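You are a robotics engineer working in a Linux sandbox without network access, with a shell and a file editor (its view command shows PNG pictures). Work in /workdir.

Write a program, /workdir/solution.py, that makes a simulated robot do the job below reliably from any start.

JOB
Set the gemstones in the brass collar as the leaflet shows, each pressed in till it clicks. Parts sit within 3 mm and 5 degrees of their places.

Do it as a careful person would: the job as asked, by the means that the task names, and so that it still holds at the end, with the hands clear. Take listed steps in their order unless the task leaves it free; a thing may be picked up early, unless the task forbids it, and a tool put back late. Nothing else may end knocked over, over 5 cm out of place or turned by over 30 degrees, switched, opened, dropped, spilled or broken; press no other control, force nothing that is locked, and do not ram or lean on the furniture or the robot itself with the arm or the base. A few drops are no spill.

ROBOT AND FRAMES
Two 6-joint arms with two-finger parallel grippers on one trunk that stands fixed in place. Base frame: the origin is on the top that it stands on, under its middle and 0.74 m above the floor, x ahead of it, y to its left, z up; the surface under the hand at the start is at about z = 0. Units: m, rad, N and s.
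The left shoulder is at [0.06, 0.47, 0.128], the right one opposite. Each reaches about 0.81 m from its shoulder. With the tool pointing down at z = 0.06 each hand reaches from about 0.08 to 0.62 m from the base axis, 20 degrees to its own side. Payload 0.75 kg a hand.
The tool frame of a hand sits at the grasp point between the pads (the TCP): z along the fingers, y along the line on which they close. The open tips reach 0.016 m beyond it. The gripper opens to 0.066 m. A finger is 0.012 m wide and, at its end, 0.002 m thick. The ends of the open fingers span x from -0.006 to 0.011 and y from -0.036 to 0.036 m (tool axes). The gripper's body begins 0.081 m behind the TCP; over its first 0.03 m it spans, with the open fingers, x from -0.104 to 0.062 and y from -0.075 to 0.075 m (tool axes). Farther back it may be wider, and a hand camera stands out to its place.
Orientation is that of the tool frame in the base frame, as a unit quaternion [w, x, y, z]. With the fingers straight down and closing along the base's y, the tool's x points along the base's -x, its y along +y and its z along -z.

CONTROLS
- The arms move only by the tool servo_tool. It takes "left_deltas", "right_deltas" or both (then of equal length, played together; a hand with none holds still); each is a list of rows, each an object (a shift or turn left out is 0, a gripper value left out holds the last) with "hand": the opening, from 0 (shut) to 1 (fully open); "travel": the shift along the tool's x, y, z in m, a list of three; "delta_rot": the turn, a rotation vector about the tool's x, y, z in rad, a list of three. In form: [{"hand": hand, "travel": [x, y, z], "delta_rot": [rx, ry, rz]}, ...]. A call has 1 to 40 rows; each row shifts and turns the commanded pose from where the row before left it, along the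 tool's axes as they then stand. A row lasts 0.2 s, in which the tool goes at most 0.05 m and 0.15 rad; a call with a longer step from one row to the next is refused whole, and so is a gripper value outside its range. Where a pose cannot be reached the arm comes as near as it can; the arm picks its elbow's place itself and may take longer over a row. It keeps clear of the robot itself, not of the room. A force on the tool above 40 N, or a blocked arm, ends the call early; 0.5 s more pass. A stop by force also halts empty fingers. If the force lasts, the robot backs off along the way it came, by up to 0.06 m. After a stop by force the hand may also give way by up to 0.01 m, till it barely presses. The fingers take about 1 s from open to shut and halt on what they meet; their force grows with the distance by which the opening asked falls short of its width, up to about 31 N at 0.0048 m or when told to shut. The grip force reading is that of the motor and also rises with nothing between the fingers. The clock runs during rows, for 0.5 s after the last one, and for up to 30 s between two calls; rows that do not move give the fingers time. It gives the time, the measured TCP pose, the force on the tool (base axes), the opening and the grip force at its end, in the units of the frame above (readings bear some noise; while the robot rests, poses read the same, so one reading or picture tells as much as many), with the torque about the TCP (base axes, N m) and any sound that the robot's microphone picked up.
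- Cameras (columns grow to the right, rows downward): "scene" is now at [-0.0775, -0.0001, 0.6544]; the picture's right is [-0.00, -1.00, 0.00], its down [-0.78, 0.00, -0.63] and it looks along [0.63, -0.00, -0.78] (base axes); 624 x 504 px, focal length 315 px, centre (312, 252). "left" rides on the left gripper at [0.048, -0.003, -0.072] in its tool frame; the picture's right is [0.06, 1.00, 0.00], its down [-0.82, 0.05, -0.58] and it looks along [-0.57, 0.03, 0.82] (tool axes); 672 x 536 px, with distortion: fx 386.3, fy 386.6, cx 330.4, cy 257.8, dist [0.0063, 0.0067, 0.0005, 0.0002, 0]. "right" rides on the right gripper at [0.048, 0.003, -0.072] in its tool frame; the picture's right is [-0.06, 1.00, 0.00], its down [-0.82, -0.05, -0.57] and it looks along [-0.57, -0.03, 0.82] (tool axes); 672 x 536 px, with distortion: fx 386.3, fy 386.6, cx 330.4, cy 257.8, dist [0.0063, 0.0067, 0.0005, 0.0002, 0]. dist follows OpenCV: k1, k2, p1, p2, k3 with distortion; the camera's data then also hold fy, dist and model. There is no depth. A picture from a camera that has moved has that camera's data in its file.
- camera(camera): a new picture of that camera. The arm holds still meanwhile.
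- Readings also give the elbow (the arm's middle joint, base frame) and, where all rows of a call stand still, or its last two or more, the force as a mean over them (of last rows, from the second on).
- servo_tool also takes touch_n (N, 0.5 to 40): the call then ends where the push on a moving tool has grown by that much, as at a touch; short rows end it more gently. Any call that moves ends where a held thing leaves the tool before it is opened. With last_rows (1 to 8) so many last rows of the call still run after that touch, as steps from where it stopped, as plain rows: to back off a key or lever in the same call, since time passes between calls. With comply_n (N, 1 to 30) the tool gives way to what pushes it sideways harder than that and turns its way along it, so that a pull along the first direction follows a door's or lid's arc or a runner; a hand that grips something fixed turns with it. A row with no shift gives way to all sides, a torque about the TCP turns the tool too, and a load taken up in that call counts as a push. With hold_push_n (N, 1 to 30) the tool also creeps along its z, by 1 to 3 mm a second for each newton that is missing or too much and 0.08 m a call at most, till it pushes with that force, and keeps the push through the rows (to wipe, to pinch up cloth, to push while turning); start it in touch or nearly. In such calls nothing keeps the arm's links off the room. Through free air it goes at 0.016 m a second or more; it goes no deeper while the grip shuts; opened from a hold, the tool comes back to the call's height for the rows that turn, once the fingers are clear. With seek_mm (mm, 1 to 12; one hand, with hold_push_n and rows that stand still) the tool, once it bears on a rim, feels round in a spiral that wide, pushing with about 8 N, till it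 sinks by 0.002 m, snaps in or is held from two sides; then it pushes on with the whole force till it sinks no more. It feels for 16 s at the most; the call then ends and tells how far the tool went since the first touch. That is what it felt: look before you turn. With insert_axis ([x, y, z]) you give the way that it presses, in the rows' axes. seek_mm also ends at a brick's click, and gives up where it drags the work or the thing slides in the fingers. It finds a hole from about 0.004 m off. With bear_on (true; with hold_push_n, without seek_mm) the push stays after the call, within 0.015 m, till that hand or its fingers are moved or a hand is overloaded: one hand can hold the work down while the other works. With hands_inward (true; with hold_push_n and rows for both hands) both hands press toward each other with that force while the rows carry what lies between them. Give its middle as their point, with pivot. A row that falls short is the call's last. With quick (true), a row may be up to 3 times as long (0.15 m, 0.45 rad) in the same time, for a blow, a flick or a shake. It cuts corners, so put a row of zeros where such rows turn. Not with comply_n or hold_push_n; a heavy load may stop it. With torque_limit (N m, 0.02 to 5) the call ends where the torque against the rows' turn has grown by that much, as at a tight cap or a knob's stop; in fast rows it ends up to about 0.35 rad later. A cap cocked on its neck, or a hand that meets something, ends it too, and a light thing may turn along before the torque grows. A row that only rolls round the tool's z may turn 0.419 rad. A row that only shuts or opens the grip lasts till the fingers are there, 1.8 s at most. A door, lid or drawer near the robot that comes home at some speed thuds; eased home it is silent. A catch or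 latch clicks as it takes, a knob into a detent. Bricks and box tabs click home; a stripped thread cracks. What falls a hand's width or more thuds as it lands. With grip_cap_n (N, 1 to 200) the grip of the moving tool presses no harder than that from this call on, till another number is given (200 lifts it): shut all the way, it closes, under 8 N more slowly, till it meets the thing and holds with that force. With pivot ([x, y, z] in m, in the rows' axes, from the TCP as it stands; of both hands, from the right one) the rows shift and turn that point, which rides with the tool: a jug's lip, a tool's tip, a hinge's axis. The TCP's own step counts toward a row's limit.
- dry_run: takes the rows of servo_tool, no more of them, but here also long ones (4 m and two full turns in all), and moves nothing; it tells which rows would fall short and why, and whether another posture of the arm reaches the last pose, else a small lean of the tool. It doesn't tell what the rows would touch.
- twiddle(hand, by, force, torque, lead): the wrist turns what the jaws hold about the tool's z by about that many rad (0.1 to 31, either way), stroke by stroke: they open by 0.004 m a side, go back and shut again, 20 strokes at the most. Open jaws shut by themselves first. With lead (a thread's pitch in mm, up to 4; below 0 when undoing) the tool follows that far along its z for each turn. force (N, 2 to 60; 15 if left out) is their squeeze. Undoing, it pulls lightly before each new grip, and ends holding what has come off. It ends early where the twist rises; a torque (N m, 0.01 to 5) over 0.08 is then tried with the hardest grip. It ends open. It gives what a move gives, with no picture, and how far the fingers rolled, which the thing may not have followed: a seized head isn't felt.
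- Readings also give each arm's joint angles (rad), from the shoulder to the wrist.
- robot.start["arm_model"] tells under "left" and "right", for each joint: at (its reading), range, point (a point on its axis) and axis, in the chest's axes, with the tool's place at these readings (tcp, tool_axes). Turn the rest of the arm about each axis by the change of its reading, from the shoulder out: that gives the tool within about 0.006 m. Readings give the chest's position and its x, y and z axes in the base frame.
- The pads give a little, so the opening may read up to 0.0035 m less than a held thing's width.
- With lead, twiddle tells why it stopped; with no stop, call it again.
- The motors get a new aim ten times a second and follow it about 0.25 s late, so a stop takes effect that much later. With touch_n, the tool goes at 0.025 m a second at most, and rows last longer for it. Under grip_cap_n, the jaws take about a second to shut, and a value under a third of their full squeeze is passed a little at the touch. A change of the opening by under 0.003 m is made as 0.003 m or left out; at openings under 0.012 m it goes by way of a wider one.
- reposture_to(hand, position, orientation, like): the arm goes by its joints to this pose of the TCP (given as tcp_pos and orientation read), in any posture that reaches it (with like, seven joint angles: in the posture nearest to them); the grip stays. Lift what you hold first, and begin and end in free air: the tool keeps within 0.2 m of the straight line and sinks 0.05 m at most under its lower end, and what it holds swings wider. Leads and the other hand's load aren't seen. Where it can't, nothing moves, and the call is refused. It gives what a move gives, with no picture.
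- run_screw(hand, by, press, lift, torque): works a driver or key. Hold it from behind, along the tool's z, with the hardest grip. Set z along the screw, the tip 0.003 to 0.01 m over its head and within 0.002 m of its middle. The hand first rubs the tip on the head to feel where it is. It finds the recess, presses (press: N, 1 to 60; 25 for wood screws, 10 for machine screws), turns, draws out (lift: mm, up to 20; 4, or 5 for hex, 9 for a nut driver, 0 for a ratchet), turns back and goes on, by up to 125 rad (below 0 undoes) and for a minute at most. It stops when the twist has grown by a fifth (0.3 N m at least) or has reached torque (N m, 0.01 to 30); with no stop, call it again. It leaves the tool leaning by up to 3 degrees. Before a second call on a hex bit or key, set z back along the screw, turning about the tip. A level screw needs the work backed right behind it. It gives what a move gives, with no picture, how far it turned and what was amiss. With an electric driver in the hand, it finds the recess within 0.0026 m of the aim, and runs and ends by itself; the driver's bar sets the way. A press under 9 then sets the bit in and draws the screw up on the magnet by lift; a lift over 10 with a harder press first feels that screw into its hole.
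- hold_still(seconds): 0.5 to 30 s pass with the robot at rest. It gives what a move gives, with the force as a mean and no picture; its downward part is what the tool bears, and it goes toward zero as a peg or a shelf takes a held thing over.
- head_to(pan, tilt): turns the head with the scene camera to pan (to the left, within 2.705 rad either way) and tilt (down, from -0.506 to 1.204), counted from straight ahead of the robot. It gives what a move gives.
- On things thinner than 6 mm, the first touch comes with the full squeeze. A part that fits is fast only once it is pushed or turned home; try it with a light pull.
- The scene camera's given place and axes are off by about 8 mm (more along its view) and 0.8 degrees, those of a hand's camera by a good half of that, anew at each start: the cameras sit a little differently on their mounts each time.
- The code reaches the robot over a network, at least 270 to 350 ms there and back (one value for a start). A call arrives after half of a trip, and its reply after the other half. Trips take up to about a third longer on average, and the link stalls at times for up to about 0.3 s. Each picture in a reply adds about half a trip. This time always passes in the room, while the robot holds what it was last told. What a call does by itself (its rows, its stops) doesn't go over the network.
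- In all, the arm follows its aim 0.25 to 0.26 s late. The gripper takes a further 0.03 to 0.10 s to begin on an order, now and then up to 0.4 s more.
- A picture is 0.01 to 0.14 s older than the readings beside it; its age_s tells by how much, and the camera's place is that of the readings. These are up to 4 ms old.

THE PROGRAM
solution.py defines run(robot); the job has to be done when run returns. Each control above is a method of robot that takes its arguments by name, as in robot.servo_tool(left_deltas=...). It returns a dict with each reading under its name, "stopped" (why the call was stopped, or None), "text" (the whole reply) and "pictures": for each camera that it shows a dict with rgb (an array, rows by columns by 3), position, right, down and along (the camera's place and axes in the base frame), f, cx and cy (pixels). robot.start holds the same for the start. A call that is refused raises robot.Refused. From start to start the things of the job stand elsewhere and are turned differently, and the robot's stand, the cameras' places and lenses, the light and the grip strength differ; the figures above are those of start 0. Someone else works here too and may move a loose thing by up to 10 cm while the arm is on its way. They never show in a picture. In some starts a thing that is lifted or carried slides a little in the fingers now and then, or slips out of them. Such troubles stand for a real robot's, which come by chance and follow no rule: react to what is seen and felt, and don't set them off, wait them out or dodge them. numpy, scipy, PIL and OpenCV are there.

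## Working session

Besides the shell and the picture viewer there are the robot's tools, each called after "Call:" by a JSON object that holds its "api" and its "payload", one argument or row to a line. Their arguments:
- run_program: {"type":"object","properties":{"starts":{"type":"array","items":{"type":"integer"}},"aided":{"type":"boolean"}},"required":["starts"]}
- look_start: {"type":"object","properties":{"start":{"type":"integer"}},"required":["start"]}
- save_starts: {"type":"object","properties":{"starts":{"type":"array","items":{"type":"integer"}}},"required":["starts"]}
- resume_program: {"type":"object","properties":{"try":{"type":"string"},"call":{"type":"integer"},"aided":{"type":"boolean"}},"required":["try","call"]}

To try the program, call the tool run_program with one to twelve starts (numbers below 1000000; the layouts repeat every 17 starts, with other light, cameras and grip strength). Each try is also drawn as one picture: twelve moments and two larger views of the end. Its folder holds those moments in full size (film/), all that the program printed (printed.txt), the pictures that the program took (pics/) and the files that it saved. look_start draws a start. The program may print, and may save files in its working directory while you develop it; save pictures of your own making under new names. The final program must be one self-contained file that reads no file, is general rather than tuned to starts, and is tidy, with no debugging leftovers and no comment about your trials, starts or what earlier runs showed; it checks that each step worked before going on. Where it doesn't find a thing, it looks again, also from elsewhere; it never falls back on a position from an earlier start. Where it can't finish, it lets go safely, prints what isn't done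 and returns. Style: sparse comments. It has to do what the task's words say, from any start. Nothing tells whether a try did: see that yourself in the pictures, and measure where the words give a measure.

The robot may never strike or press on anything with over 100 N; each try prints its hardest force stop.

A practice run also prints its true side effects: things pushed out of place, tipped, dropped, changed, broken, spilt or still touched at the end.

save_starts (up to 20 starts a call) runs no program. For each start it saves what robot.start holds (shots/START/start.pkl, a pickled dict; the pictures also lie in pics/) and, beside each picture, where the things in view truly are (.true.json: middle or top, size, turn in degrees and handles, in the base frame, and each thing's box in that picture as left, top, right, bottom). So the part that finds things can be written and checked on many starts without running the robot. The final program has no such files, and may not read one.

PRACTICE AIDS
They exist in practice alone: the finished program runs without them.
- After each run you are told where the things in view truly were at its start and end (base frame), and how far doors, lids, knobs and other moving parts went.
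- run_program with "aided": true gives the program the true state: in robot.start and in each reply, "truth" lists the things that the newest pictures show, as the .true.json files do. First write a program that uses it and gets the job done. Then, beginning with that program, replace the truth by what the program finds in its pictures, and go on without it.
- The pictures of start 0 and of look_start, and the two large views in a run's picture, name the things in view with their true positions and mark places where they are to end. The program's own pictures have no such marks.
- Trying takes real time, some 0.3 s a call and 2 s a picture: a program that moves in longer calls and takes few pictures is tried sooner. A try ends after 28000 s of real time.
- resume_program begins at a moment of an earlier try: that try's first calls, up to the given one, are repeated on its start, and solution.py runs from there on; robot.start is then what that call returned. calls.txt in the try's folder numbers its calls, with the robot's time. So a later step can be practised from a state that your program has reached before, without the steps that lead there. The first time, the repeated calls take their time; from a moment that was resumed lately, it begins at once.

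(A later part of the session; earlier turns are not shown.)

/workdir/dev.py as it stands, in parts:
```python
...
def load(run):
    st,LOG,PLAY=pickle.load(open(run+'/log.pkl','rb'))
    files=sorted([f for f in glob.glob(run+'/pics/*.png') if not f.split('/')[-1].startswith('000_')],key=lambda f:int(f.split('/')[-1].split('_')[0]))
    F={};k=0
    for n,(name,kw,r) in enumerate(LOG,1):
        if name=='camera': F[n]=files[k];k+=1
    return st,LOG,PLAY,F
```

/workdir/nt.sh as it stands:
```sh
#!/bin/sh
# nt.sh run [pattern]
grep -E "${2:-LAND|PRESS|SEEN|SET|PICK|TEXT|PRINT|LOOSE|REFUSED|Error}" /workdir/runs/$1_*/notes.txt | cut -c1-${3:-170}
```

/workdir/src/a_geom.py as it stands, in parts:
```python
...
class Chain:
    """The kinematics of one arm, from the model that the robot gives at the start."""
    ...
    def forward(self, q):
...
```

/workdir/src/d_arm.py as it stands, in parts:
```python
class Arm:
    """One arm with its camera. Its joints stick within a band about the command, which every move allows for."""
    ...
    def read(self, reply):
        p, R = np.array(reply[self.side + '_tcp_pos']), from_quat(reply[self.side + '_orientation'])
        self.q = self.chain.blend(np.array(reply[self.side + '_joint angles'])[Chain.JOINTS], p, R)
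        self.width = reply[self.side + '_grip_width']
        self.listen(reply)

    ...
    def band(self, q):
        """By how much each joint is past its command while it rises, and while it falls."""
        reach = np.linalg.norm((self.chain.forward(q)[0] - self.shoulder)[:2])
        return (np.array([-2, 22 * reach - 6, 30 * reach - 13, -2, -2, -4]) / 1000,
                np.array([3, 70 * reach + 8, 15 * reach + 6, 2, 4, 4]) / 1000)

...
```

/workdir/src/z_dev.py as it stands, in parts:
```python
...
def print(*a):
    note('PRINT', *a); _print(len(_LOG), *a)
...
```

```bash
cd /workdir; ./nt.sh 015 'LAND|PRESS|SEEN|SET |PICKED|PRINT|REFUSED|Error'
```

```text
  35 PICKED [1.25, -0.0, 20.22]
  42 LAND landed [0.26, -0.19, -1.26] stirred [0.42, -0.25, -1.33] foot [0.23, 0.03, 19.71]
  46 SEEN [0.45, 0.04, 0.5]
  54 PRESS True calls 6 touch 1.84 moved [-0.5, -0.26, 0.11] [-6.2, 15.4, -4.8]
  55 SET 6 red None seat [254.62, -39.78, 21.15]
  64 PICKED [0.92, -0.0, 20.23]
  71 LAND landed [1.09, -0.82, 0.56] stirred [-0.82, -1.49, -1.42] foot [-0.11, -0.01, 19.43]
  75 SEEN [0.21, -0.2, 0.5]
  82 PRESS True calls 5 touch 1.51 moved [-0.18, 0.07, -0.72] [2.2, -1.1, -0.5]
  83 SET 8 blue None seat [273.93, 11.16, 21.17]
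  92 PICKED [1.08, -0.0, 20.93]
 111 PICKED [1.13, 0.0, 19.69]
 118 LAND landed [0.2, 0.13, -0.41] stirred [-0.06, -0.17, -1.23] foot [1.46, -0.01, 20.51]
 122 SEEN [0.14, 0.22, 0.5]
 130 PRESS True calls 5 touch 1.69 moved [-0.16, 0.24, -1.09] [4.4, 5.4, 1.3]
 131 SET 4 blue None seat [274.48, -89.73, 21.15]
 142 PICKED [2.77, 0.0, 20.97]
 150 LAND landed [1.88, -1.44, -0.86] stirred [-1.74, -0.07, -3.06] foot [1.62, 0.13, 20.56]
 154 SEEN [-0.05, 0.15, 0.5]
 162 PRESS True calls 5 touch 1.1 moved [0.13, -0.0, -1.01] [0.3, 0.5, 0.6]
 163 SET 12 green None seat [365.15, 29.75, 21.18]
 175 PICKED [2.06, -0.0, 19.38]
 186 LAND landed [1.47, -0.71, -0.05] stirred [-2.02, -0.81, -2.06] foot [1.4, 0.1, 19.12]
 190 SEEN [-0.19, -0.06, 0.5]
 198 PRESS True calls 5 touch 1.52 moved [0.07, -0.1, -0.63] [-5.5, 11.0, -3.6]
 199 SET 10 green None seat [317.95, 37.01, 21.19]
 210 PICKED [0.93, -0.0, 20.14]
 229 PICKED [1.04, 0.0, 21.59]
 237 LAND landed [0.55, -0.28, -2.73] stirred [1.14, -0.11, -2.74] foot [0.73, -0.01, 21.25]
 241 SEEN [0.45, 0.17, 0.5]
 248 PRESS True calls 5 touch 1.26 moved [-0.21, -0.26, -1.2] [1.8, 1.8, -0.4]
 249 SET 2 green None seat [317.91, -113.97, 21.2]
 262 PICKED [1.39, -0.0, 19.76]
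 283 PRINT the fingers did not close well on a green stone
 293 PICKED [-0.18, 0.0, 19.49]
 303 LAND landed [0.21, 0.89, -0.69] stirred [0.57, -1.19, -2.36] foot [-0.45, -0.0, 18.98]
 307 SEEN [0.35, -0.22, 0.5]
 315 PRESS True calls 6 touch 1.02 moved [-0.1, -0.28, -1.0] [-2.0, -3.6, -2.9]
 316 SET 0 green None seat [365.94, -106.5, 21.2]
 329 PICKED [-0.86, 0.0, 19.85]
 350 PICKED [3.86, -0.0, 19.88]
 358 LAND landed [0.94, 0.01, -0.58] stirred [0.34, -0.51, -1.55] foot [2.7, -0.03, 19.37]
 362 SEEN [-0.48, -0.29, 0.5]
 370 PRESS True calls 5 touch 1.4 moved [-0.13, 0.14, -0.75] [-6.4, 11.5, -3.8]
 371 SET 11 white None seat [340.45, 37.36, 21.26]
 384 PICKED [-0.25, 0.0, 20.9]
 391 LAND landed [1.0, 0.82, 0.73] stirred [0.15, 0.59, -1.48] foot [-0.44, -0.08, 20.95]
 395 SEEN [0.82, 0.35, 0.5]
 404 PRESS True calls 6 touch 1.62 moved [-0.37, -0.09, -1.2] [3.5, 8.2, 2.2]
 405 SET 9 white None seat [294.13, 28.47, 21.3]
 418 PICKED [-1.52, -0.0, 20.2]
 425 LAND landed [0.02, -0.23, -1.35] stirred [0.36, 0.94, -1.45] foot [-1.0, -0.03, 20.75]
 429 SEEN [0.75, 1.63, 0.5]
 440 PRESS True calls 5 touch 1.89 moved [-0.01, -0.14, -0.91] [-3.1, -7.0, -1.6]
 441 SET 7 white None seat [260.95, -10.54, 21.31]
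 455 PICKED [-0.85, 0.0, 20.6]
 463 LAND landed [-0.55, 0.56, -0.49] stirred [-0.51, 0.02, -1.21] foot [-1.04, 0.09, 20.68]
 467 SEEN [0.18, 0.47, 0.5]
 474 PRESS True calls 5 touch 2.0 moved [-0.22, 0.05, -1.38] [1.5, 5.1, 1.1]
 475 SET 5 white None seat [260.92, -66.8, 21.32]
 485 PICKED [-0.01, 0.0, 20.61]
 493 LAND landed [0.24, -0.12, -1.69] stirred [0.52, -0.36, -1.69] foot [-0.17, 0.02, 20.63]
 497 SEEN [0.37, 0.08, 0.5]
 505 PRESS True calls 5 touch 1.69 moved [-0.08, -0.08, -0.98] [1.5, 3.9, -0.5]
 506 SET 3 white None seat [295.02, -106.32, 21.33]
 518 PICKED [-1.2, 0.0, 20.66]
 532 LAND landed [-0.13, -0.4, -1.29] stirred [0.71, -1.03, -1.91] foot [-1.45, 0.02, 20.67]
 536 SEEN [0.54, -0.02, 0.5]
 544 PRESS True calls 5 touch 1.25 moved [-0.06, -1.02, -0.9] [-6.0, -8.4, -3.1]
 545 SET 1 white None seat [343.03, -114.75, 21.34]
```

View /workdir/runs/015_start0/film.png

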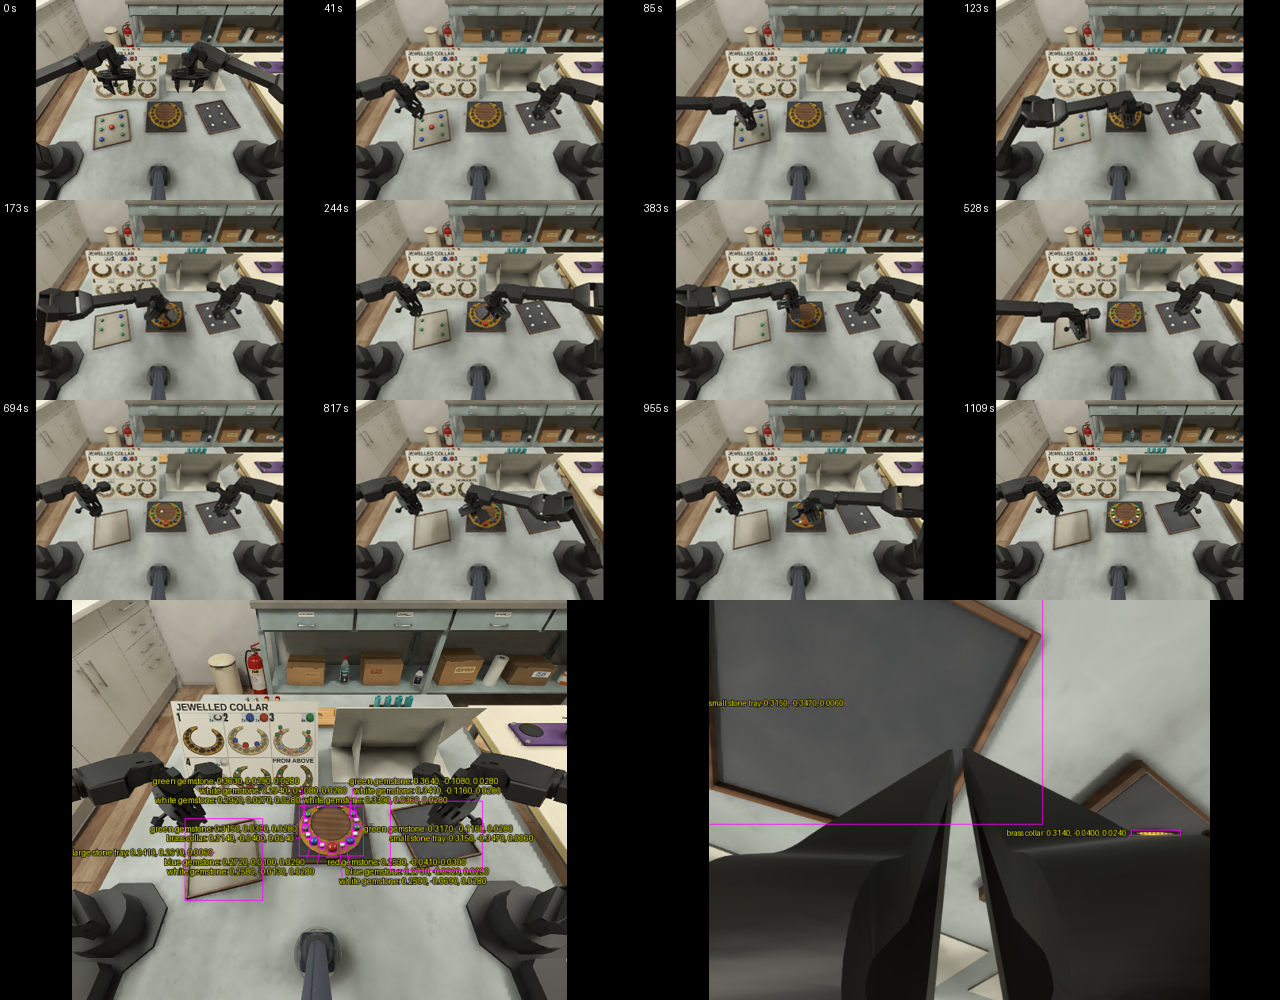

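Call:
{"api": "run_program", "payload": {
  "starts": [5,3,11,14]
}}

```text
start 5: the program ran to its end; ended at 1175 s after 582 calls; force stops 0; side effects: none; picture: runs/016_start5/film.png
truly, at the start (base frame, m): red gemstone middle [0.252, 0.294, 0.014], turned -87.0 degrees; white gemstone middle [0.079, -0.176, 0.012], turned -79.0 degrees; white gemstone middle [0.093, -0.25, 0.012], turned -79.0 degrees; blue gemstone middle [0.313, 0.242, 0.013], turned -87.0 degrees; blue gemstone middle [0.191, 0.342, 0.013], turned -87.0 degrees; white gemstone middle [0.135, -0.177, 0.012], turned -79.0 degrees; white gemstone middle [0.149, -0.25, 0.012], turned -79.0 degrees; green gemstone middle [0.307, 0.349, 0.012], turned -87.0 degrees; green gemstone middle [0.197, 0.236, 0.012], turned -87.0 degrees; white gemstone middle [0.191, -0.177, 0.012], turned -79.0 degrees; white gemstone middle [0.205, -0.25, 0.012], turned -79.0 degrees; green gemstone middle [0.255, 0.238, 0.012], turned -87.0 degrees; green gemstone middle [0.249, 0.349, 0.012], turned -87.0 degrees; brass collar middle [0.263, 0.01, 0.024], turned -90.0 degrees; leaflet middle [0.523, 0.27, 0.133], turned -100.0 degrees; large stone tray middle [0.252, 0.294, 0.006], turned -87.0 degrees
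truly, at the end (base frame, m): red gemstone middle [0.203, 0.01, 0.03], turned -134.0 degrees; white gemstone middle [0.291, -0.066, 0.028], turned -40.0 degrees; white gemstone middle [0.243, -0.058, 0.028], turned -69.0 degrees; blue gemstone middle [0.223, -0.041, 0.029], turned -96.0 degrees; blue gemstone middle [0.222, 0.061, 0.029], turned -170.0 degrees; white gemstone middle [0.208, 0.038, 0.028], turned -140.0 degrees; white gemstone middle [0.242, 0.078, 0.028], turned 139.0 degrees; green gemstone middle [0.314, -0.058, 0.028], turned -44.0 degrees; green gemstone middle [0.265, 0.086, 0.028], turned 152.0 degrees; white gemstone middle [0.209, -0.019, 0.028], turned -92.0 degrees; white gemstone middle [0.29, 0.087, 0.028], turned 115.0 degrees; green gemstone middle [0.313, 0.079, 0.028], turned 123.0 degrees; green gemstone middle [0.266, -0.066, 0.028], turned -17.0 degrees; large stone tray middle [0.252, 0.294, 0.006], turned -87.0 degrees; small stone tray middle [0.144, -0.221, 0.006], turned -79.0 degrees; leaflet middle [0.523, 0.27, 0.133], turned -100.0 degrees
168 a green stone is no longer where it was seen
286 the fingers did not close well on a green stone
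calls 582 set 13

start 3: the program ran to its end; ended at 1035 s after 498 calls; force stops 0; side effects: none; picture: runs/016_start3/film.png
truly, at the start (base frame, m): red gemstone middle [0.237, 0.31, 0.014], turned -104.0 degrees; white gemstone middle [0.193, -0.183, 0.012], turned -90.0 degrees; white gemstone middle [0.192, -0.258, 0.012], turned -90.0 degrees; blue gemstone middle [0.28, 0.243, 0.013], turned -104.0 degrees; blue gemstone middle [0.193, 0.375, 0.013], turned -104.0 degrees; white gemstone middle [0.247, -0.195, 0.012], turned -90.0 degrees; white gemstone middle [0.247, -0.27, 0.012], turned -90.0 degrees; green gemstone middle [0.306, 0.347, 0.012], turned -104.0 degrees; green gemstone middle [0.167, 0.271, 0.012], turned -104.0 degrees; white gemstone middle [0.302, -0.206, 0.012], turned -90.0 degrees; white gemstone middle [0.302, -0.281, 0.012], turned -90.0 degrees; green gemstone middle [0.223, 0.256, 0.012], turned -104.0 degrees; green gemstone middle [0.25, 0.364, 0.012], turned -104.0 degrees; brass collar middle [0.213, 0.01, 0.024], turned -90.0 degrees; leaflet middle [0.538, 0.246, 0.133], turned -102.0 degrees; large stone tray middle [0.237, 0.31, 0.006], turned -104.0 degrees
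truly, at the end (base frame, m): red gemstone middle [0.153, 0.009, 0.03], turned -151.0 degrees; white gemstone middle [0.194, -0.058, 0.028], turned -8.0 degrees; white gemstone middle [0.241, -0.066, 0.028], turned 34.0 degrees; blue gemstone middle [0.172, 0.06, 0.029], turned 174.0 degrees; blue gemstone middle [0.173, -0.042, 0.029], turned 62.0 degrees; white gemstone middle [0.159, -0.02, 0.028], turned -36.0 degrees; white gemstone middle [0.239, 0.086, 0.028], turned -174.0 degrees; green gemstone middle [0.264, -0.058, 0.028], turned -15.0 degrees; green gemstone middle [0.215, 0.085, 0.028], turned 153.0 degrees; white gemstone middle [0.158, 0.037, 0.028], turned -65.0 degrees; white gemstone middle [0.192, 0.077, 0.028], turned 94.0 degrees; green gemstone middle [0.263, 0.079, 0.028], turned 107.0 degrees; green gemstone middle [0.217, -0.066, 0.028], turned 90.0 degrees; large stone tray middle [0.237, 0.31, 0.006], turned -104.0 degrees; small stone tray middle [0.247, -0.24, 0.006], turned -90.0 degrees; leaflet middle [0.538, 0.246, 0.133], turned -102.0 degrees
calls 498 set 13

start 11: the program ran to its end; ended at 1048 s after 527 calls; force stops 0; side effects: none; picture: runs/016_start11/film.png
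truly, at the start (base frame, m): red gemstone middle [0.276, 0.306, 0.014], turned -110.0 degrees; blue gemstone middle [0.311, 0.234, 0.013], turned -110.0 degrees; blue gemstone middle [0.24, 0.375, 0.013], turned -110.0 degrees; green gemstone middle [0.349, 0.334, 0.012], turned -110.0 degrees; white gemstone middle [0.31, -0.21, 0.012], turned -96.0 degrees; white gemstone middle [0.303, -0.285, 0.012], turned -96.0 degrees; green gemstone middle [0.257, 0.254, 0.012], turned -110.0 degrees; green gemstone middle [0.295, 0.358, 0.012], turned -110.0 degrees; brass collar middle [0.313, 0.01, 0.024], turned -90.0 degrees; large stone tray middle [0.276, 0.306, 0.006], turned -110.0 degrees; leaflet middle [0.613, 0.234, 0.133], turned -86.0 degrees; small stone tray middle [0.252, -0.238, 0.006], turned -96.0 degrees; leaflet middle [0.611, -0.215, 0.133], turned 90.0 degrees
truly, at the end (base frame, m): red gemstone middle [0.253, 0.008, 0.03], turned -162.0 degrees; blue gemstone middle [0.272, 0.06, 0.029], turned 167.0 degrees; blue gemstone middle [0.273, -0.042, 0.029], turned -131.0 degrees; white gemstone middle [0.339, 0.086, 0.028], turned 155.0 degrees; green gemstone middle [0.364, -0.058, 0.028], turned -3.0 degrees; green gemstone middle [0.315, 0.085, 0.028], turned 142.0 degrees; white gemstone middle [0.292, 0.077, 0.028], turned -157.0 degrees; green gemstone middle [0.317, -0.067, 0.028], turned -38.0 degrees; large stone tray middle [0.276, 0.306, 0.006], turned -110.0 degrees; small stone tray middle [0.252, -0.238, 0.006], turned -96.0 degrees; brass collar middle [0.314, 0.009, 0.024], turned -89.0 degrees; leaflet middle [0.613, 0.234, 0.133], turned -86.0 degrees; leaflet middle [0.611, -0.215, 0.133], turned 90.0 degrees
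calls 527 set 13

start 14: the program ran to its end; ended at 1404 s after 696 calls; force stops 1, the hardest at 40 N; side effects: none; picture: runs/016_start14/film.png
truly, at the start (base frame, m): red gemstone middle [0.264, 0.316, 0.014], turned -128.0 degrees; white gemstone middle [0.184, -0.228, 0.012], turned -91.0 degrees; white gemstone middle [0.182, -0.303, 0.012], turned -91.0 degrees; blue gemstone middle [0.277, 0.237, 0.013], turned -128.0 degrees; blue gemstone middle [0.251, 0.392, 0.013], turned -128.0 degrees; white gemstone middle [0.239, -0.241, 0.012], turned -91.0 degrees; white gemstone middle [0.237, -0.316, 0.012], turned -91.0 degrees; green gemstone middle [0.342, 0.321, 0.012], turned -128.0 degrees; green gemstone middle [0.185, 0.308, 0.012], turned -128.0 degrees; green gemstone middle [0.23, 0.271, 0.012], turned -128.0 degrees; green gemstone middle [0.298, 0.359, 0.012], turned -128.0 degrees; brass collar middle [0.263, 0.01, 0.024], turned -90.0 degrees; leaflet middle [0.56, 0.299, 0.133], turned -89.0 degrees; large stone tray middle [0.264, 0.316, 0.006], turned -128.0 degrees; leaflet middle [0.561, -0.215, 0.133], turned 90.0 degrees; small stone tray middle [0.238, -0.286, 0.006], turned -91.0 degrees
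truly, at the end (base frame, m): 
246 a green stone is no longer where it was seen
332 the fingers did not close well on a white stone
366 the fingers did not close well on a white stone
403 the fingers did not close well on a white stone
437 the fingers did not close well on a white stone
477 the fingers did not close well on a white stone
511 the fingers did not close well on a white stone
564 the fingers did not close well on a white stone
567 a white stone is no longer where it was seen
569 a white stone is no longer where it was seen
612 a white stone did not click
615 a white stone is no longer where it was seen
calls 696 set 10
```

```bash
cd /workdir; cp solution.py sol_dev_v1.py; cat > nt.sh <<'E'
#!/bin/sh
# nt.sh run_start pattern [from to]
grep -E "${2:-LAND|PRESS|SEEN|SET|PICK|TEXT|PRINT|LOOSE|REFUSED|Error}" /workdir/runs/$1/notes.txt | awk -v a=${3:-0} -v b=${4:-99999} '$1>=a && $1<=b' | cut -c1-${W:-170}
E
./nt.sh 016_start14 '.' 300 335 | grep -v "move err"
```

```text
 300 LOOSE [('w', [296.5, -325.9]), ('w', [241.8, -313.9]), ('w', [186.8, -301.9]), ('w', [188.0, -226.7]), ('w', [243.0, -238.8]), ('w', [297.8, -250.9])]
 300 PICK right white [243.0, -238.8, 5.0]
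 301       r tip [243.14, -240.57, 61.44] lag [-2, 9, 11, -3, -5, -4] F [-0.6, -2.2, -1.8] w 30.0 0.1
 302   search white score 0.99 outline 1.0 off [0.3, 1.05, -0.82]
 302   see_stone True shift [0.15, 0.88, -0.12] at [243.2, -237.86, 4.99]
 303       r tip [241.97, -238.2, 25.13] lag [4, 11, 8, -1, -2, 3] F [1.3, 1.9, -0.1] w 30.0 0.0
 304   search white score 0.98 outline 1.0 off [0.06, 0.57, -0.46]
 304   see_stone True shift [-0.02, 0.28, -0.06] at [243.18, -237.59, 4.99]
 305       r tip [242.7, -238.15, 13.39] lag [1, 13, 6, -1, -1, 1] F [-1.1, -1.9, -3.0] w 30.0 0.0
 306       r tip [244.67, -235.18, 13.43] lag [1, 14, 3, 0, -5, 0] F [0.0, 2.5, -2.3] w 30.0 0.1
 307       r tip [244.45, -236.36, 13.42] lag [0, 15, 3, -3, -2, 1] F [3.5, 4.4, -0.3] w 30.0 0.1
 307    aim True at [1.27, 1.23, 3.63]
 308       r tip [244.52, -236.5, 10.93] lag [1, -4, 4, -1, -4, 4] F [0.4, 0.8, 5.3] w 30.0 0.1
 309       r tip [244.37, -237.06, 9.71] lag [0, -1, 3, 0, 1, 0] F [-1.7, -1.2, 4.4] w 30.0 0.1
 309    lower True dz -0.08
 310       r tip [245.12, -237.47, 9.42] lag [1, 15, 4, -6, -1, 5] F [0.2, -0.5, -0.7] w 30.0 0.0
 311       r tip [244.37, -237.23, 9.49] lag [0, 15, 4, 0, 0, 2] F [0.2, 0.7, -0.6] w 13.7 33.4
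 311 PICKED [1.05, 0.0, 20.5]
 312       r tip [243.85, -238.19, 60.88] lag [0, 15, 7, 0, -1, 1] F [1.4, 1.2, -2.5] w 13.7 33.2
 313       r tip [278.98, 0.76, 61.62] lag [0, 26, 7, -1, 2, -3] F [-4.9, -8.3, -3.9] w 13.7 32.7
 314   search white score 0.74 outline 0.93 off [-0.55, 0.03, 0.67]
 314   see_held [1.05, 0.0, 20.5] -> [0.8, 0.05, 20.58]
 314   see_collar True (100, 0.91) shift [0.03, -0.27, -0.22] collar [265.39, 12.14, 17.63, 0.98]
 315       r tip [278.8, 1.16, 32.93] lag [1, 23, 6, -1, 2, 2] F [-1.7, -2.5, -0.2] w 13.7 32.6
 316       r tip [278.79, 0.95, 27.32] lag [1, -1, 9, -2, -4, 0] F [1.2, 3.6, 10.6] w 13.7 32.9
 316    lower False dz 3.07
 317       r tip [278.99, 1.07, 27.34] lag [0, 25, 8, 0, 0, 0] F [-2.6, -8.1, -3.2] w 13.7 32.5
 318       r tip [279.19, 1.48, 27.43] lag [0, 25, 8, 0, -1, 0] F [-1.2, -2.6, 0.3] w 23.7 0.2
 319       r tip [279.85, 1.52, 47.93] lag [0, 22, 16, -1, -9, 0] F [-0.6, 0.0, -1.0] w 23.7 0.0
 319 PICK left white [278.4, 0.23, 21.68]
 320       r tip [279.77, 1.04, 59.69] lag [1, 26, 14, -2, -5, 0] F [1.9, 4.6, -0.1] w 23.7 0.0
 321       r tip [248.91, -300.38, 119.16] lag [3, 9, 8, -1, -3, 4] F [0.6, 3.4, -0.9] w 23.7 0.1
 322       l tip [278.41, 0.53, 67.7] lag [0, 23, 8, 0, 3, 1] F [-4.3, 9.3, -4.3] w 29.8 0.1
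 323   see_collar True (114, 0.9) shift [-0.11, -0.01, 0.4] collar [265.39, 12.11, 19.03, 0.98]
 323   search white score 0.99 outline 0.99 off [0.75, 0.25, 0.75]
 323   see_stone True shift [0.85, 0.06, 0.08] at [279.25, 0.26, 21.69]
 324       l tip [279.55, -0.24, 42.24] lag [1, 26, 5, -3, 2, 0] F [-2.8, 6.3, -2.3] w 29.8 0.2
 325   see_collar True (88, 0.87) shift [-0.02, 0.07, -0.07] collar [265.4, 12.05, 19.93, 0.95]
 325   search white score 0.99 outline 0.99 off [-0.08, -0.1, 0.59]
 325   see_stone True shift [-0.0, -0.14, 0.13] at [279.29, 0.06, 21.7]
 326       l tip [280.07, 0.03, 30.91] lag [1, 30, -2, -4, 11, 7] F [-4.2, 9.9, -2.7] w 29.8 0.1
 327       l tip [279.87, -1.41, 32.38] lag [1, 25, 3, -2, 5, 0] F [0.6, -3.8, 0.6] w 29.8 0.1
 327    aim True at [0.58, -1.46, 5.87]
 328       l tip [280.0, -0.47, 26.25] lag [0, 10, 1, -2, 8, 1] F [-7.6, 16.9, -0.8] w 29.8 0.1
 328    lower True dz -0.25
 329       l tip [281.28, -0.68, 27.69] lag [0, 26, 2, -5, 6, 2] F [-3.7, 10.5, -2.9] w 29.8 0.0
 330       l tip [281.78, -1.29, 28.98] lag [0, 26, -2, -5, 8, 2] F [-4.4, 10.9, -0.4] w 13.8 33.2
 331       l tip [282.9, -1.52, 31.22] lag [1, 25, 0, -5, 9, 1] F [-4.1, 10.4, -1.5] w 13.8 33.0
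 332       l tip [283.34, -2.03, 32.2] lag [1, 26, -4, -6, 11, 1] F [-2.7, 6.7, -1.8] w 29.8 0.1
 332 PRINT the fingers did not close well on a white stone
 332 PICK right white [297.81, -250.89, 5.0]
 333       l tip [284.14, -3.41, 61.0] lag [0, 33, -2, -1, 4, 1] F [5.0, -10.3, 1.1] w 29.8 0.0
 334       l tip [248.54, 299.99, 119.72] lag [10, 12, 4, -7, 3, 15] F [2.2, -3.3, 0.2] w 29.8 0.0
 335       r tip [297.87, -251.25, 61.41] lag [3, 14, 9, -6, -6, 3] F [0.4, -0.5, -1.5] w 29.6 0.1
```

```bash
cd /workdir && ./nt.sh 016_start14 'LAND|PRESS|SEEN|SET |PICK|PRINT|LOOSE|stopped|heard: [^s]' 225 700;  ./nt.sh 016_start5 '.' 163 172; ./nt.sh 016_start5 '.' 272 287
```

```text
 230 LAND landed [0.13, 0.13, -2.72] stirred [-0.12, -0.55, -2.77] foot [2.26, -0.04, 20.91]
 234 SEEN [0.23, -0.17, 0.5]
 241 PRESS True calls 5 touch 1.15 moved [-0.07, -0.16, -1.01] [3.4, 6.7, 1.1]
 242 SET 2 green None seat [268.11, -63.2, 21.74]
 242 PICK left green [340.71, 325.5, 5.0]
 246 LOOSE []
 246 PRINT a green stone is no longer where it was seen
 248 LOOSE [('g', [260.3, 326.7])]
 248 PICK left green [260.29, 326.66, 5.0]
 259 PICKED [-2.42, -0.0, 20.63]
 267 PICK right green [278.86, 0.95, 21.66]
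 278 PICKED [1.04, 0.0, 19.79]
 285 LAND landed [0.99, 1.04, -0.94] stirred [-0.66, 0.29, -3.04] foot [0.61, -0.07, 19.51]
 289 SEEN [0.27, -0.03, 0.5]
 296 PRESS True calls 5 touch 0.84 moved [-0.12, 0.08, -1.51] [0.0, 1.1, 0.5]
 297 SET 0 green None seat [316.01, -55.43, 21.74]
 300 LOOSE [('w', [296.5, -325.9]), ('w', [241.8, -313.9]), ('w', [186.8, -301.9]), ('w', [188.0, -226.7]), ('w', [243.0, -238.8]), ('w', [297.8, -250.9])]
 300 PICK right white [243.0, -238.8, 5.0]
 311 PICKED [1.05, 0.0, 20.5]
 319 PICK left white [278.4, 0.23, 21.68]
 332 PRINT the fingers did not close well on a white stone
 332 PICK right white [297.81, -250.89, 5.0]
 344 PICKED [0.9, 0.0, 20.28]
 352 PICK left white [280.4, 4.5, 21.64]
 366 PRINT the fingers did not close well on a white stone
 366 PICK right white [296.55, -325.94, 5.0]
 379 PICKED [1.31, -0.0, 20.52]
 387 PICK left white [278.24, 1.57, 21.61]
 403 PRINT the fingers did not close well on a white stone
 403 PICK right white [241.76, -313.88, 5.0]
 416 PICKED [0.36, 0.0, 20.4]
 424 PICK left white [282.42, 8.54, 21.52]
 437 PRINT the fingers did not close well on a white stone
 437 PICK right white [186.79, -301.91, 5.0]
 454 PICKED [1.33, -0.0, 20.19]
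 462 PICK left white [279.68, 3.85, 21.51]
 477 PRINT the fingers did not close well on a white stone
 477 PICK right white [188.01, -226.7, 5.0]
 490 PICKED [3.55, 0.0, 20.68]
 498 PICK left white [279.59, 4.91, 21.49]
 511 PRINT the fingers did not close well on a white stone
 511 PICK left white [279.29, 0.06, 21.7]
 521 PICKED [2.68, 0.0, 19.81]
 532 LAND landed [1.3, 0.78, 0.01] stirred [-1.05, -1.27, -2.37] foot [3.47, -0.07, 19.62]
 536 SEEN [0.17, -0.09, 0.5]
 546 PRESS True calls 6 touch 1.69 moved [-0.1, 0.62, -0.74] [-0.7, 1.9, -1.8]
 547 SET 7 white None seat [210.17, 39.55, 21.47]
 547 PICK left white [279.66, 3.09, 21.54]
 564 PRINT the fingers did not close well on a white stone
 564 PICK left white [281.54, 4.88, 21.52]
 567 LOOSE [('w', [285.8, 3.8]), ('w', [289.8, 7.7]), ('w', [284.8, 8.9]), ('w', [267.1, -7.6])]
 567 PRINT a white stone is no longer where it was seen
 567 PICK left white [285.76, 3.75, 21.67]
 569 LOOSE [('w', [289.8, 7.7]), ('w', [284.8, 8.9]), ('w', [267.1, -7.6])]
 569 PRINT a white stone is no longer where it was seen
 569 PICK left white [284.82, 8.9, 21.51]
 579 PICKED [-3.41, 0.0, 22.69]
 595 LAND landed [2.1, -0.93, 0.32] stirred [-1.15, -0.36, -1.32] foot [-4.97, 0.14, 22.12]
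 599 SEEN [0.99, 0.02, 0.5]
 609    TEXT stopped in row 4 (left hand): the force on the tool passed its limit at 40 N (the readings are from after the stop); the commanded pose is now the measured o
 611 PRESS False calls 10 touch 2.16 moved [0.76, -0.52, 1.0] [-3.1, 4.8, -3.3]
 612 PRINT a white stone did not click
 612 PICK left white [289.78, 7.68, 21.65]
 615 LOOSE [('w', [267.1, -7.6]), ('w', [246.5, -56.2])]
 615 PRINT a white stone is no longer where it was seen
 615 PICK right white [267.12, -7.6, 21.61]
 628 PICKED [1.37, -0.0, 19.35]
 637 LAND landed [1.15, 4.58, 11.99] stirred [-1.13, 5.38, 10.15] foot [0.99, -0.13, 18.34]
 645 LAND landed [1.99, 3.09, 8.49] stirred [2.0, 3.3, 8.16] foot [0.99, -0.13, 18.34]
 649 SEEN [0.54, -0.49, 0.5]
 649 SET 3 white None seat [245.14, -56.32, 21.15]
 649 PICK right white [246.49, -56.15, 23.5]
 661 PICKED [1.55, -0.0, 20.29]
 669 LAND landed [1.71, 3.27, 10.43] stirred [0.77, 4.4, 9.89] foot [0.89, -0.04, 22.47]
 676 LAND landed [0.88, 2.94, 9.59] stirred [-0.1, 4.36, 8.97] foot [0.42, -0.03, 22.65]
 683 LAND landed [1.06, 2.89, 9.04] stirred [0.32, 3.93, 9.0] foot [0.16, -0.06, 22.69]
 690 LAND landed [0.44, 2.23, 8.88] stirred [0.06, 4.38, 8.57] foot [-0.03, -0.09, 22.71]
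 692    TEXT None ['heard: pop']
 694 SEEN [-4.98, 2.41, 0.5]
 694 SET 1 white None seat [293.14, -64.47, 21.21]
 163    TEXT None ['heard: snap']
 163       l tip [312.89, 76.49, 35.96] lag [0, -15, -9, -2, -1, 0] F [4.3, -7.5, 18.5] w 3.1 0.0
 164       l tip [313.0, 76.28, 35.99] lag [1, 22, 8, -1, -1, 0] F [4.8, -7.7, 3.6] w 3.4 0.6
 164 PRESS True calls 5 touch 1.31 moved [0.19, 0.31, -1.4] [4.8, -7.7, 3.6]
 165       l tip [311.16, 77.43, 47.95] lag [2, 25, 15, -2, -5, 3] F [-3.1, 6.2, -4.8] w 3.2 0.2
 165    move err [-1.06, 0.91, -3.12]
 165 SET 12 green None seat [312.21, 76.51, 21.58]
 165 PICK left green [196.53, 234.43, 5.0]
 166       l tip [310.15, 79.29, 60.11] lag [1, 21, 16, -2, -2, -1] F [-3.0, 5.6, -3.6] w 3.2 0.0
 166    move err [-1.0, 1.87, -1.89]
 167       l tip [196.16, 234.92, 61.86] lag [1, 13, 4, 0, 2, -1] F [2.0, -4.2, -1.3] w 34.2 0.1
 167    move err [-0.36, 0.49, -0.14]
 168   search green score -0.0 outline 0.0 off [-10.67, -10.67, 0.0]
 168 LOOSE [('g', [247.9, 347.1]), ('g', [305.8, 347.6]), ('g', [255.2, 280.2])]
 168 PRINT a green stone is no longer where it was seen
 168 PICK left green [255.18, 280.17, 5.0]
 169       l tip [253.41, 280.74, 61.08] lag [3, 12, 8, 0, 0, 6] F [-1.1, 0.5, -0.9] w 34.2 0.0
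 169    move err [-1.77, 0.57, -0.92]
 170   search green score 0.9 outline 0.93 off [0.18, -0.68, -1.74]
 170   see_stone True shift [-0.16, -0.36, -0.2] at [255.17, 279.7, 4.98]
 171       l tip [255.0, 280.74, 27.35] lag [-1, 10, 4, -1, 5, -1] F [-4.7, 4.0, -1.7] w 34.2 0.0
 171    move err [-0.18, 1.04, 0.87]
 172   search green score 0.9 outline 0.88 off [0.63, -0.61, -1.36]
 172   see_stone True shift [0.21, -0.2, -0.2] at [255.5, 279.41, 4.95]
 272       l tip [276.31, 2.08, 25.98] lag [2, 25, 7, -6, 3, 4] F [0.4, -0.5, -1.2] w 17.8 33.2
 273       l tip [276.1, 1.37, 25.9] lag [2, 25, 8, -4, -1, 3] F [5.0, -10.8, 1.3] w 26.8 0.0
 274       l tip [276.45, 1.18, 50.26] lag [1, 21, 9, -1, 0, -1] F [-6.2, 14.0, -4.8] w 26.8 0.0
 274    move err [0.35, -0.19, 1.86]
 274 PICK right green [276.28, 0.77, 21.58]
 275       l tip [248.5, 301.01, 119.06] lag [3, 11, 8, -2, 2, 5] F [-0.9, -1.0, -0.8] w 26.8 0.1
 275    move err [-1.5, 1.01, -0.94]
 276       r tip [277.1, 0.83, 67.54] lag [-1, 25, 5, 1, 4, 0] F [-2.1, -3.9, -1.3] w 34.2 0.0
 276    move err [0.82, 0.05, 0.96]
 277   see_collar True (114, 0.84) shift [-0.45, 0.07, -0.16] collar [263.16, 8.45, 10.47, 0.89]
 277   search green score 0.99 outline 1.0 off [0.01, 0.89, -0.03]
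 277   see_stone True shift [0.01, 0.88, -0.0] at [276.29, 1.65, 21.58]
 278       r tip [277.63, 3.15, 43.38] lag [-1, 32, -4, 0, 6, 1] F [-5.5, -11.2, -2.8] w 34.2 0.0
 278    move err [1.34, 1.5, 0.3]
 279   see_collar True (93, 0.83) shift [-0.15, -0.15, -0.22] collar [263.32, 8.63, 10.61, 0.9]
 279   search green score 0.99 outline 1.0 off [0.22, 0.29, 0.36]
 279   see_stone True shift [0.14, 0.2, 0.11] at [276.49, 1.85, 21.59]
 280       r tip [276.98, 2.53, 31.3] lag [0, 25, 5, 1, 2, -2] F [-4.3, -8.5, -2.6] w 34.2 0.0
 280    move err [0.49, 0.69, 0.91]
 280    aim True at [0.49, 0.69, 4.91]
 281       r tip [277.13, 2.07, 27.64] lag [-1, 5, 5, 1, 3, -2] F [-2.1, -5.1, 3.7] w 34.2 0.1
 282       r tip [277.11, 2.27, 26.05] lag [0, 3, 10, 1, -3, 0] F [-4.8, -8.8, 1.7] w 34.2 0.0
 282    lower True dz -0.34
 283       r tip [276.79, 1.93, 24.08] lag [1, 29, 8, 0, 2, 0] F [-0.8, -0.8, -1.1] w 34.2 0.2
 284       r tip [276.99, 2.25, 24.38] lag [0, 29, 7, 1, 1, 0] F [-0.2, -0.9, 0.4] w 17.8 33.2
 285       r tip [277.31, 2.9, 24.76] lag [0, 24, 8, 0, -2, 0] F [3.4, 9.5, 1.9] w 17.8 32.7
 286       r tip [276.88, 3.03, 24.67] lag [0, 24, 8, 4, -2, 0] F [0.1, 1.6, -0.3] w 33.7 0.1
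 286 PRINT the fingers did not close well on a green stone
 286 PICK left green [276.49, 1.85, 21.59]
 287       r tip [277.94, 3.45, 59.19] lag [0, 35, 0, -2, 5, -2] F [4.3, 8.7, 0.0] w 33.7 0.0
 287    move err [1.06, 0.42, -2.81]
```

```bash
cd /workdir && cat > an14.py <<'E'
from dev import *
for run in sys.argv[1:]:
  st,LOG,PLAY,F=load('runs/'+run)
  for side in ('left','right'):
    ch=Chain(st,side);A=Arm.__new__(Arm);A.chain=ch;A.shoulder=ch.points[0]
    out=[]
    for n,s,q0,c0,q,c in PLAY:
        if s!=side or len(LOG[n-1][1].get(side+'_deltas',[]))<8: continue
        p,R,J=ch.forward(q)
        if p[2]<0.065: continue
        e=q-c-np.mean(A.band(q),0)
        out.append(np.r_[n,J@e*1000])
    out=np.array(out)
    print(run,side,[n for n,(a,kw,r) in enumerate(LOG,1) if a=='reposture_to' and kw['hand']==side])
    for ch_ in np.array_split(out,6): print('   ',int(ch_[0,0]),int(ch_[-1,0]),np.median(ch_[:,1:],0).round(1))
E
python3 an14.py 016_start14 016_start5 016_start3
```

```text
016_start14 left [1, 610]
    3 39 [-0.3  0.1  0.4 -0.4 -0.8  1.7]
    57 107 [-0.8  0.  -0.9  1.4 -1.7  1.3]
    127 245 [-0.5  0.1  0.2  2.7 -2.9  1.9]
    247 368 [-0.7  0.1  0.6  4.9 -0.8  0.5]
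    389 513 [ 0.1 -0.4  0.7  3.4 -3.8 -0. ]
    523 616 [ 0.1 -0.7 -1.9  4.8 -4.6 -0.3]
016_start14 right [2]
    4 212 [ 0.4  0.4 -0.5  1.4 -1.4  1.1]
    222 301 [ 0.3 -0.5 -0.8  0.9 -2.2  1.2]
    313 369 [ 0.  -0.3 -0.6  1.1 -2.2  2.5]
    381 440 [ 0.1 -0.7 -0.7  1.3 -2.   2.5]
    456 499 [ 0.1 -0.8 -1.1  3.1 -2.7  3.2]
    617 695 [-0.5  0.5  0.2  4.2 -1.6  7. ]
016_start5 left [1]
    3 23 [-0.2 -0.4  0.2  2.6 -0.2  1.3]
    25 74 [-0.4  0.9  0.2  3.4  2.8 -0.4]
    95 167 [-0.4  0.5 -0.1  1.6 -1.   0.2]
    182 268 [-0.6  0.3  0.9  1.6 -2.5  1.9]
    275 364 [ 0.5 -0.1 -1.   3.4 -2.3  0.2]
    377 448 [ 0.   0.1 -1.1  1.5 -2.8 -0.5]
016_start5 right [2]
    4 14 [ 0.7  0.6 -0.3  1.5 -1.4  0.5]
    226 288 [-0.3 -0.2 -0.6  0.7  0.1  1. ]
    310 355 [ 0.1 -0.8 -0.2 -1.8  1.7  1. ]
    363 449 [ 0.8 -1.   0.4 -0.3  0.6 -0.3]
    459 513 [ 1.  -1.1  0.4 -4.3  0.2 -0.5]
    528 581 [ 0.7 -0.8 -0.3 -0.3 -1.3 -0.4]
016_start3 left [1]
    3 21 [ 0.6  0.5 -0.5 -0.6 -0.  -0.6]
    23 39 [-0.   0.8 -1.2  2.9  0.4 -0.1]
    58 98 [-0.6  1.2 -1.3  1.3  0.1  1.8]
    118 161 [-0.3  0.2 -0.6  2.7  1.3 -1.7]
    183 227 [-0.5 -0.  -0.9 -0.2  0.2  1.8]
    235 320 [-0.8  0.2  0.4  0.7  0.8  1. ]
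016_start3 right [2]
    4 12 [ 0.  -0.3  0.3  0.7 -0.3 -1.3]
    14 266 [-0.4 -0.5 -0.9  0.4 -2.8 -0.7]
    268 333 [-0.7 -0.8  0.3  0.1 -1.6  0.1]
    369 400 [ 0.2 -0.6  0.2 -0.6 -1.2 -0.8]
    411 443 [-0.5 -0.5  0.1 -0.  -0.1 -1.5]
    463 497 [-0.4 -0.9 -0.5 -1.4 -1.5 -0.8]
```

```bash
cd /workdir && cat > an15.py <<'E'
from dev import *
rows=[]
for run in sys.argv[1:]:
  st,LOG,PLAY,F=load('runs/'+run)
  for side in ('left','right'):
    ch=Chain(st,side);A=Arm.__new__(Arm);A.chain=ch;A.shoulder=ch.points[0]
    P=[p for p in PLAY if p[1]==side];out=[]
    for a,b in zip(P,P[1:]):
        r=LOG[b[0]-1][1].get(side+'_deltas',[])
        if len(r)==3 and r[0].get('hand')==0:
            n,s,q0,c0,q,c=a
            out.append(np.r_[n,np.linalg.norm((ch.forward(q)[0]-A.shoulder)[:2])*1000,(q0-c0)*1000,(q-q0)*1000,(b[4]-q)*1000,(ch.forward(b[4])[0]-ch.forward(q0)[0])*1000])
    out=np.array(out);print(run,side,len(out));f=lambda v:np.round(v,1).tolist()
    print('  lag',f(out[:,3:7].mean(0)),'d1',f(out[:,8:14].mean(0)),f(out[:,8:14].std(0)),'d2',f(out[:,14:20].mean(0)),f(out[:,14:20].std(0)),'dp',f(out[:,20:].mean(0)),f(out[:,20:].std(0)))
E
python3 an15.py 015_start0 016_start14 016_start5 016_start3 016_start11
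```

```text
015_start0 left 8
  lag [1.8, 4.1, -1.3, -2.1] d1 [-0.0, 0.4, -0.6, -1.5, -0.8, 0.4] [0.4, 0.6, 2.0, 1.6, 0.8, 0.8] d2 [-0.5, -0.3, 0.0, 1.1, -1.0, -1.6] [0.7, 0.3, 0.6, 2.5, 1.5, 2.5] dp [0.4, -0.3, 0.2] [0.3, 0.3, 0.6]
015_start0 right 10
  lag [2.1, 5.1, -0.3, 0.8] d1 [-0.1, 0.4, 0.0, -1.1, 0.0, 0.5] [0.3, 0.4, 0.3, 2.4, 0.7, 1.7] d2 [-0.1, -0.2, -0.2, -0.5, -1.1, 0.5] [0.2, 0.3, 0.9, 2.2, 1.8, 1.1] dp [0.3, -0.2, -0.0] [0.3, 0.5, 0.3]
016_start14 left 16
  lag [-1.3, 2.9, -4.1, 3.5] d1 [0.4, 0.2, -1.3, -3.9, 1.7, 2.9] [0.8, 0.4, 1.9, 2.2, 1.6, 2.7] d2 [0.6, -0.2, -2.1, -1.4, 2.0, 1.6] [0.8, 0.3, 3.1, 3.0, 2.9, 3.5] dp [0.5, 0.1, 1.0] [0.7, 0.5, 1.1]
016_start14 right 10
  lag [0.0, 5.0, -0.3, 0.5] d1 [-0.5, 0.7, -0.0, -1.0, -1.1, -0.9] [0.7, 0.5, 0.4, 2.2, 1.5, 2.4] d2 [-0.2, -0.3, 0.1, 0.6, -1.8, -0.1] [0.4, 0.3, 0.8, 2.5, 2.5, 1.8] dp [0.4, 0.2, -0.1] [0.3, 0.5, 0.2]
016_start5 left 10
  lag [-2.5, 4.4, -1.4, 1.0] d1 [0.5, 0.2, -0.3, -2.9, 2.8, 1.5] [1.6, 0.6, 1.6, 1.9, 2.5, 2.8] d2 [0.2, -0.3, 0.1, -0.6, -1.1, 0.4] [1.0, 0.4, 0.6, 2.6, 1.6, 2.1] dp [-0.0, 0.4, 0.1] [0.6, 0.8, 0.5]
016_start5 right 9
  lag [0.4, 4.6, -0.5, -0.2] d1 [-1.0, 1.3, -1.1, -0.1, 1.3, -1.4] [1.6, 1.4, 1.9, 0.4, 1.8, 2.2] d2 [-0.4, -0.3, -0.2, -1.0, -0.1, -0.5] [1.4, 0.2, 0.6, 1.9, 0.3, 3.0] dp [0.6, -0.2, -0.1] [0.6, 0.5, 0.8]
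016_start3 left 8
  lag [-1.3, 3.4, -1.5, 0.7] d1 [-0.3, 1.3, 0.1, -0.0, 0.3, -0.9] [1.3, 1.5, 0.5, 0.5, 0.9, 1.5] d2 [0.2, -0.3, 0.2, -0.5, -0.2, 1.2] [0.6, 0.4, 0.5, 1.2, 0.9, 1.4] dp [-0.2, 0.2, -0.3] [0.2, 0.4, 0.4]
016_start3 right 7
  lag [1.0, 4.4, -0.6, -0.5] d1 [-0.4, 0.6, -0.1, -0.6, 0.4, -0.0] [0.3, 0.5, 0.2, 1.1, 0.8, 1.2] d2 [-0.5, -0.3, 0.0, 0.9, -0.5, -0.8] [0.9, 0.5, 0.7, 1.3, 1.1, 2.2] dp [0.2, -0.1, -0.1] [0.2, 0.3, 0.3]
016_start11 left 9
  lag [0.8, 4.6, -0.3, -0.5] d1 [0.0, 0.7, -0.3, -0.9, 0.2, 0.2] [0.2, 0.6, 0.6, 1.6, 1.0, 1.8] d2 [0.0, -0.5, 0.3, -0.2, -1.9, 0.2] [0.6, 0.3, 0.7, 1.8, 2.8, 2.3] dp [0.2, -0.1, -0.0] [0.3, 0.5, 0.2]
016_start11 right 8
  lag [1.0, 4.7, -0.2, 0.6] d1 [0.1, 0.6, -0.3, -1.3, 1.3, 1.2] [0.5, 0.4, 0.6, 1.6, 1.8, 1.6] d2 [0.1, -0.1, -0.4, 0.4, -0.4, -0.3] [0.2, 0.2, 0.6, 1.4, 1.3, 0.8] dp [0.0, -0.1, -0.0] [0.2, 0.4, 0.1]
```

```bash
cd /workdir && cat > slides.py <<'E'
import re,sys,glob,numpy as np
for pat in sys.argv[1:]:
  for f in sorted(glob.glob(f'runs/{pat}*/notes.txt')):
    L=open(f).read().split('\n');out=[];sc=[]
    for i,l in enumerate(L):
        m=re.match(r' *(\d+) +see_held (\[.*?\]) -> (\[.*?\])',l)
        if m:
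            a,b=np.array(eval(m[2])),np.array(eval(m[3]));s=re.search(r'search (\w+) score (\S+) outline (\S+) off (\[.*\])',L[i-1])
            bad=s and (float(s[2])<0.55 or float(s[3])<0.75)
            if bad or abs(b[2]-a[2])>1.0 or abs(b[0]-a[0])>1.6: out.append((int(m[1]),s[1],s[2],s[3],(b-a).round(1).tolist()))
        if 'TEXT' in l and 'snap' not in l: out.append(l[:110])
    print(f.split('/')[1],out)
E
python3 slides.py 015 016
```

```text
015_start0 []
016_start11 []
016_start14 [(347, 'white', '0.61', '0.4', [0.0, 0.0, 0.0]), (457, 'white', '0.79', '0.57', [0.0, 0.0, 0.0]), (493, 'white', '0.72', '0.54', [0.0, 0.0, 0.0]), ' 609    TEXT stopped in row 4 (left hand): the force on the tool passed its limit at 40 N (the readings are fr', (639, 'white', '0.85', '0.71', [0.0, 0.0, 0.0]), (664, 'white', '0.85', '0.83', [-0.2, -0.1, 1.8]), " 692    TEXT None ['heard: pop']"]
016_start3 []
016_start5 [(380, 'white', '0.82', '0.64', [0.0, 0.0, 0.0])]
```

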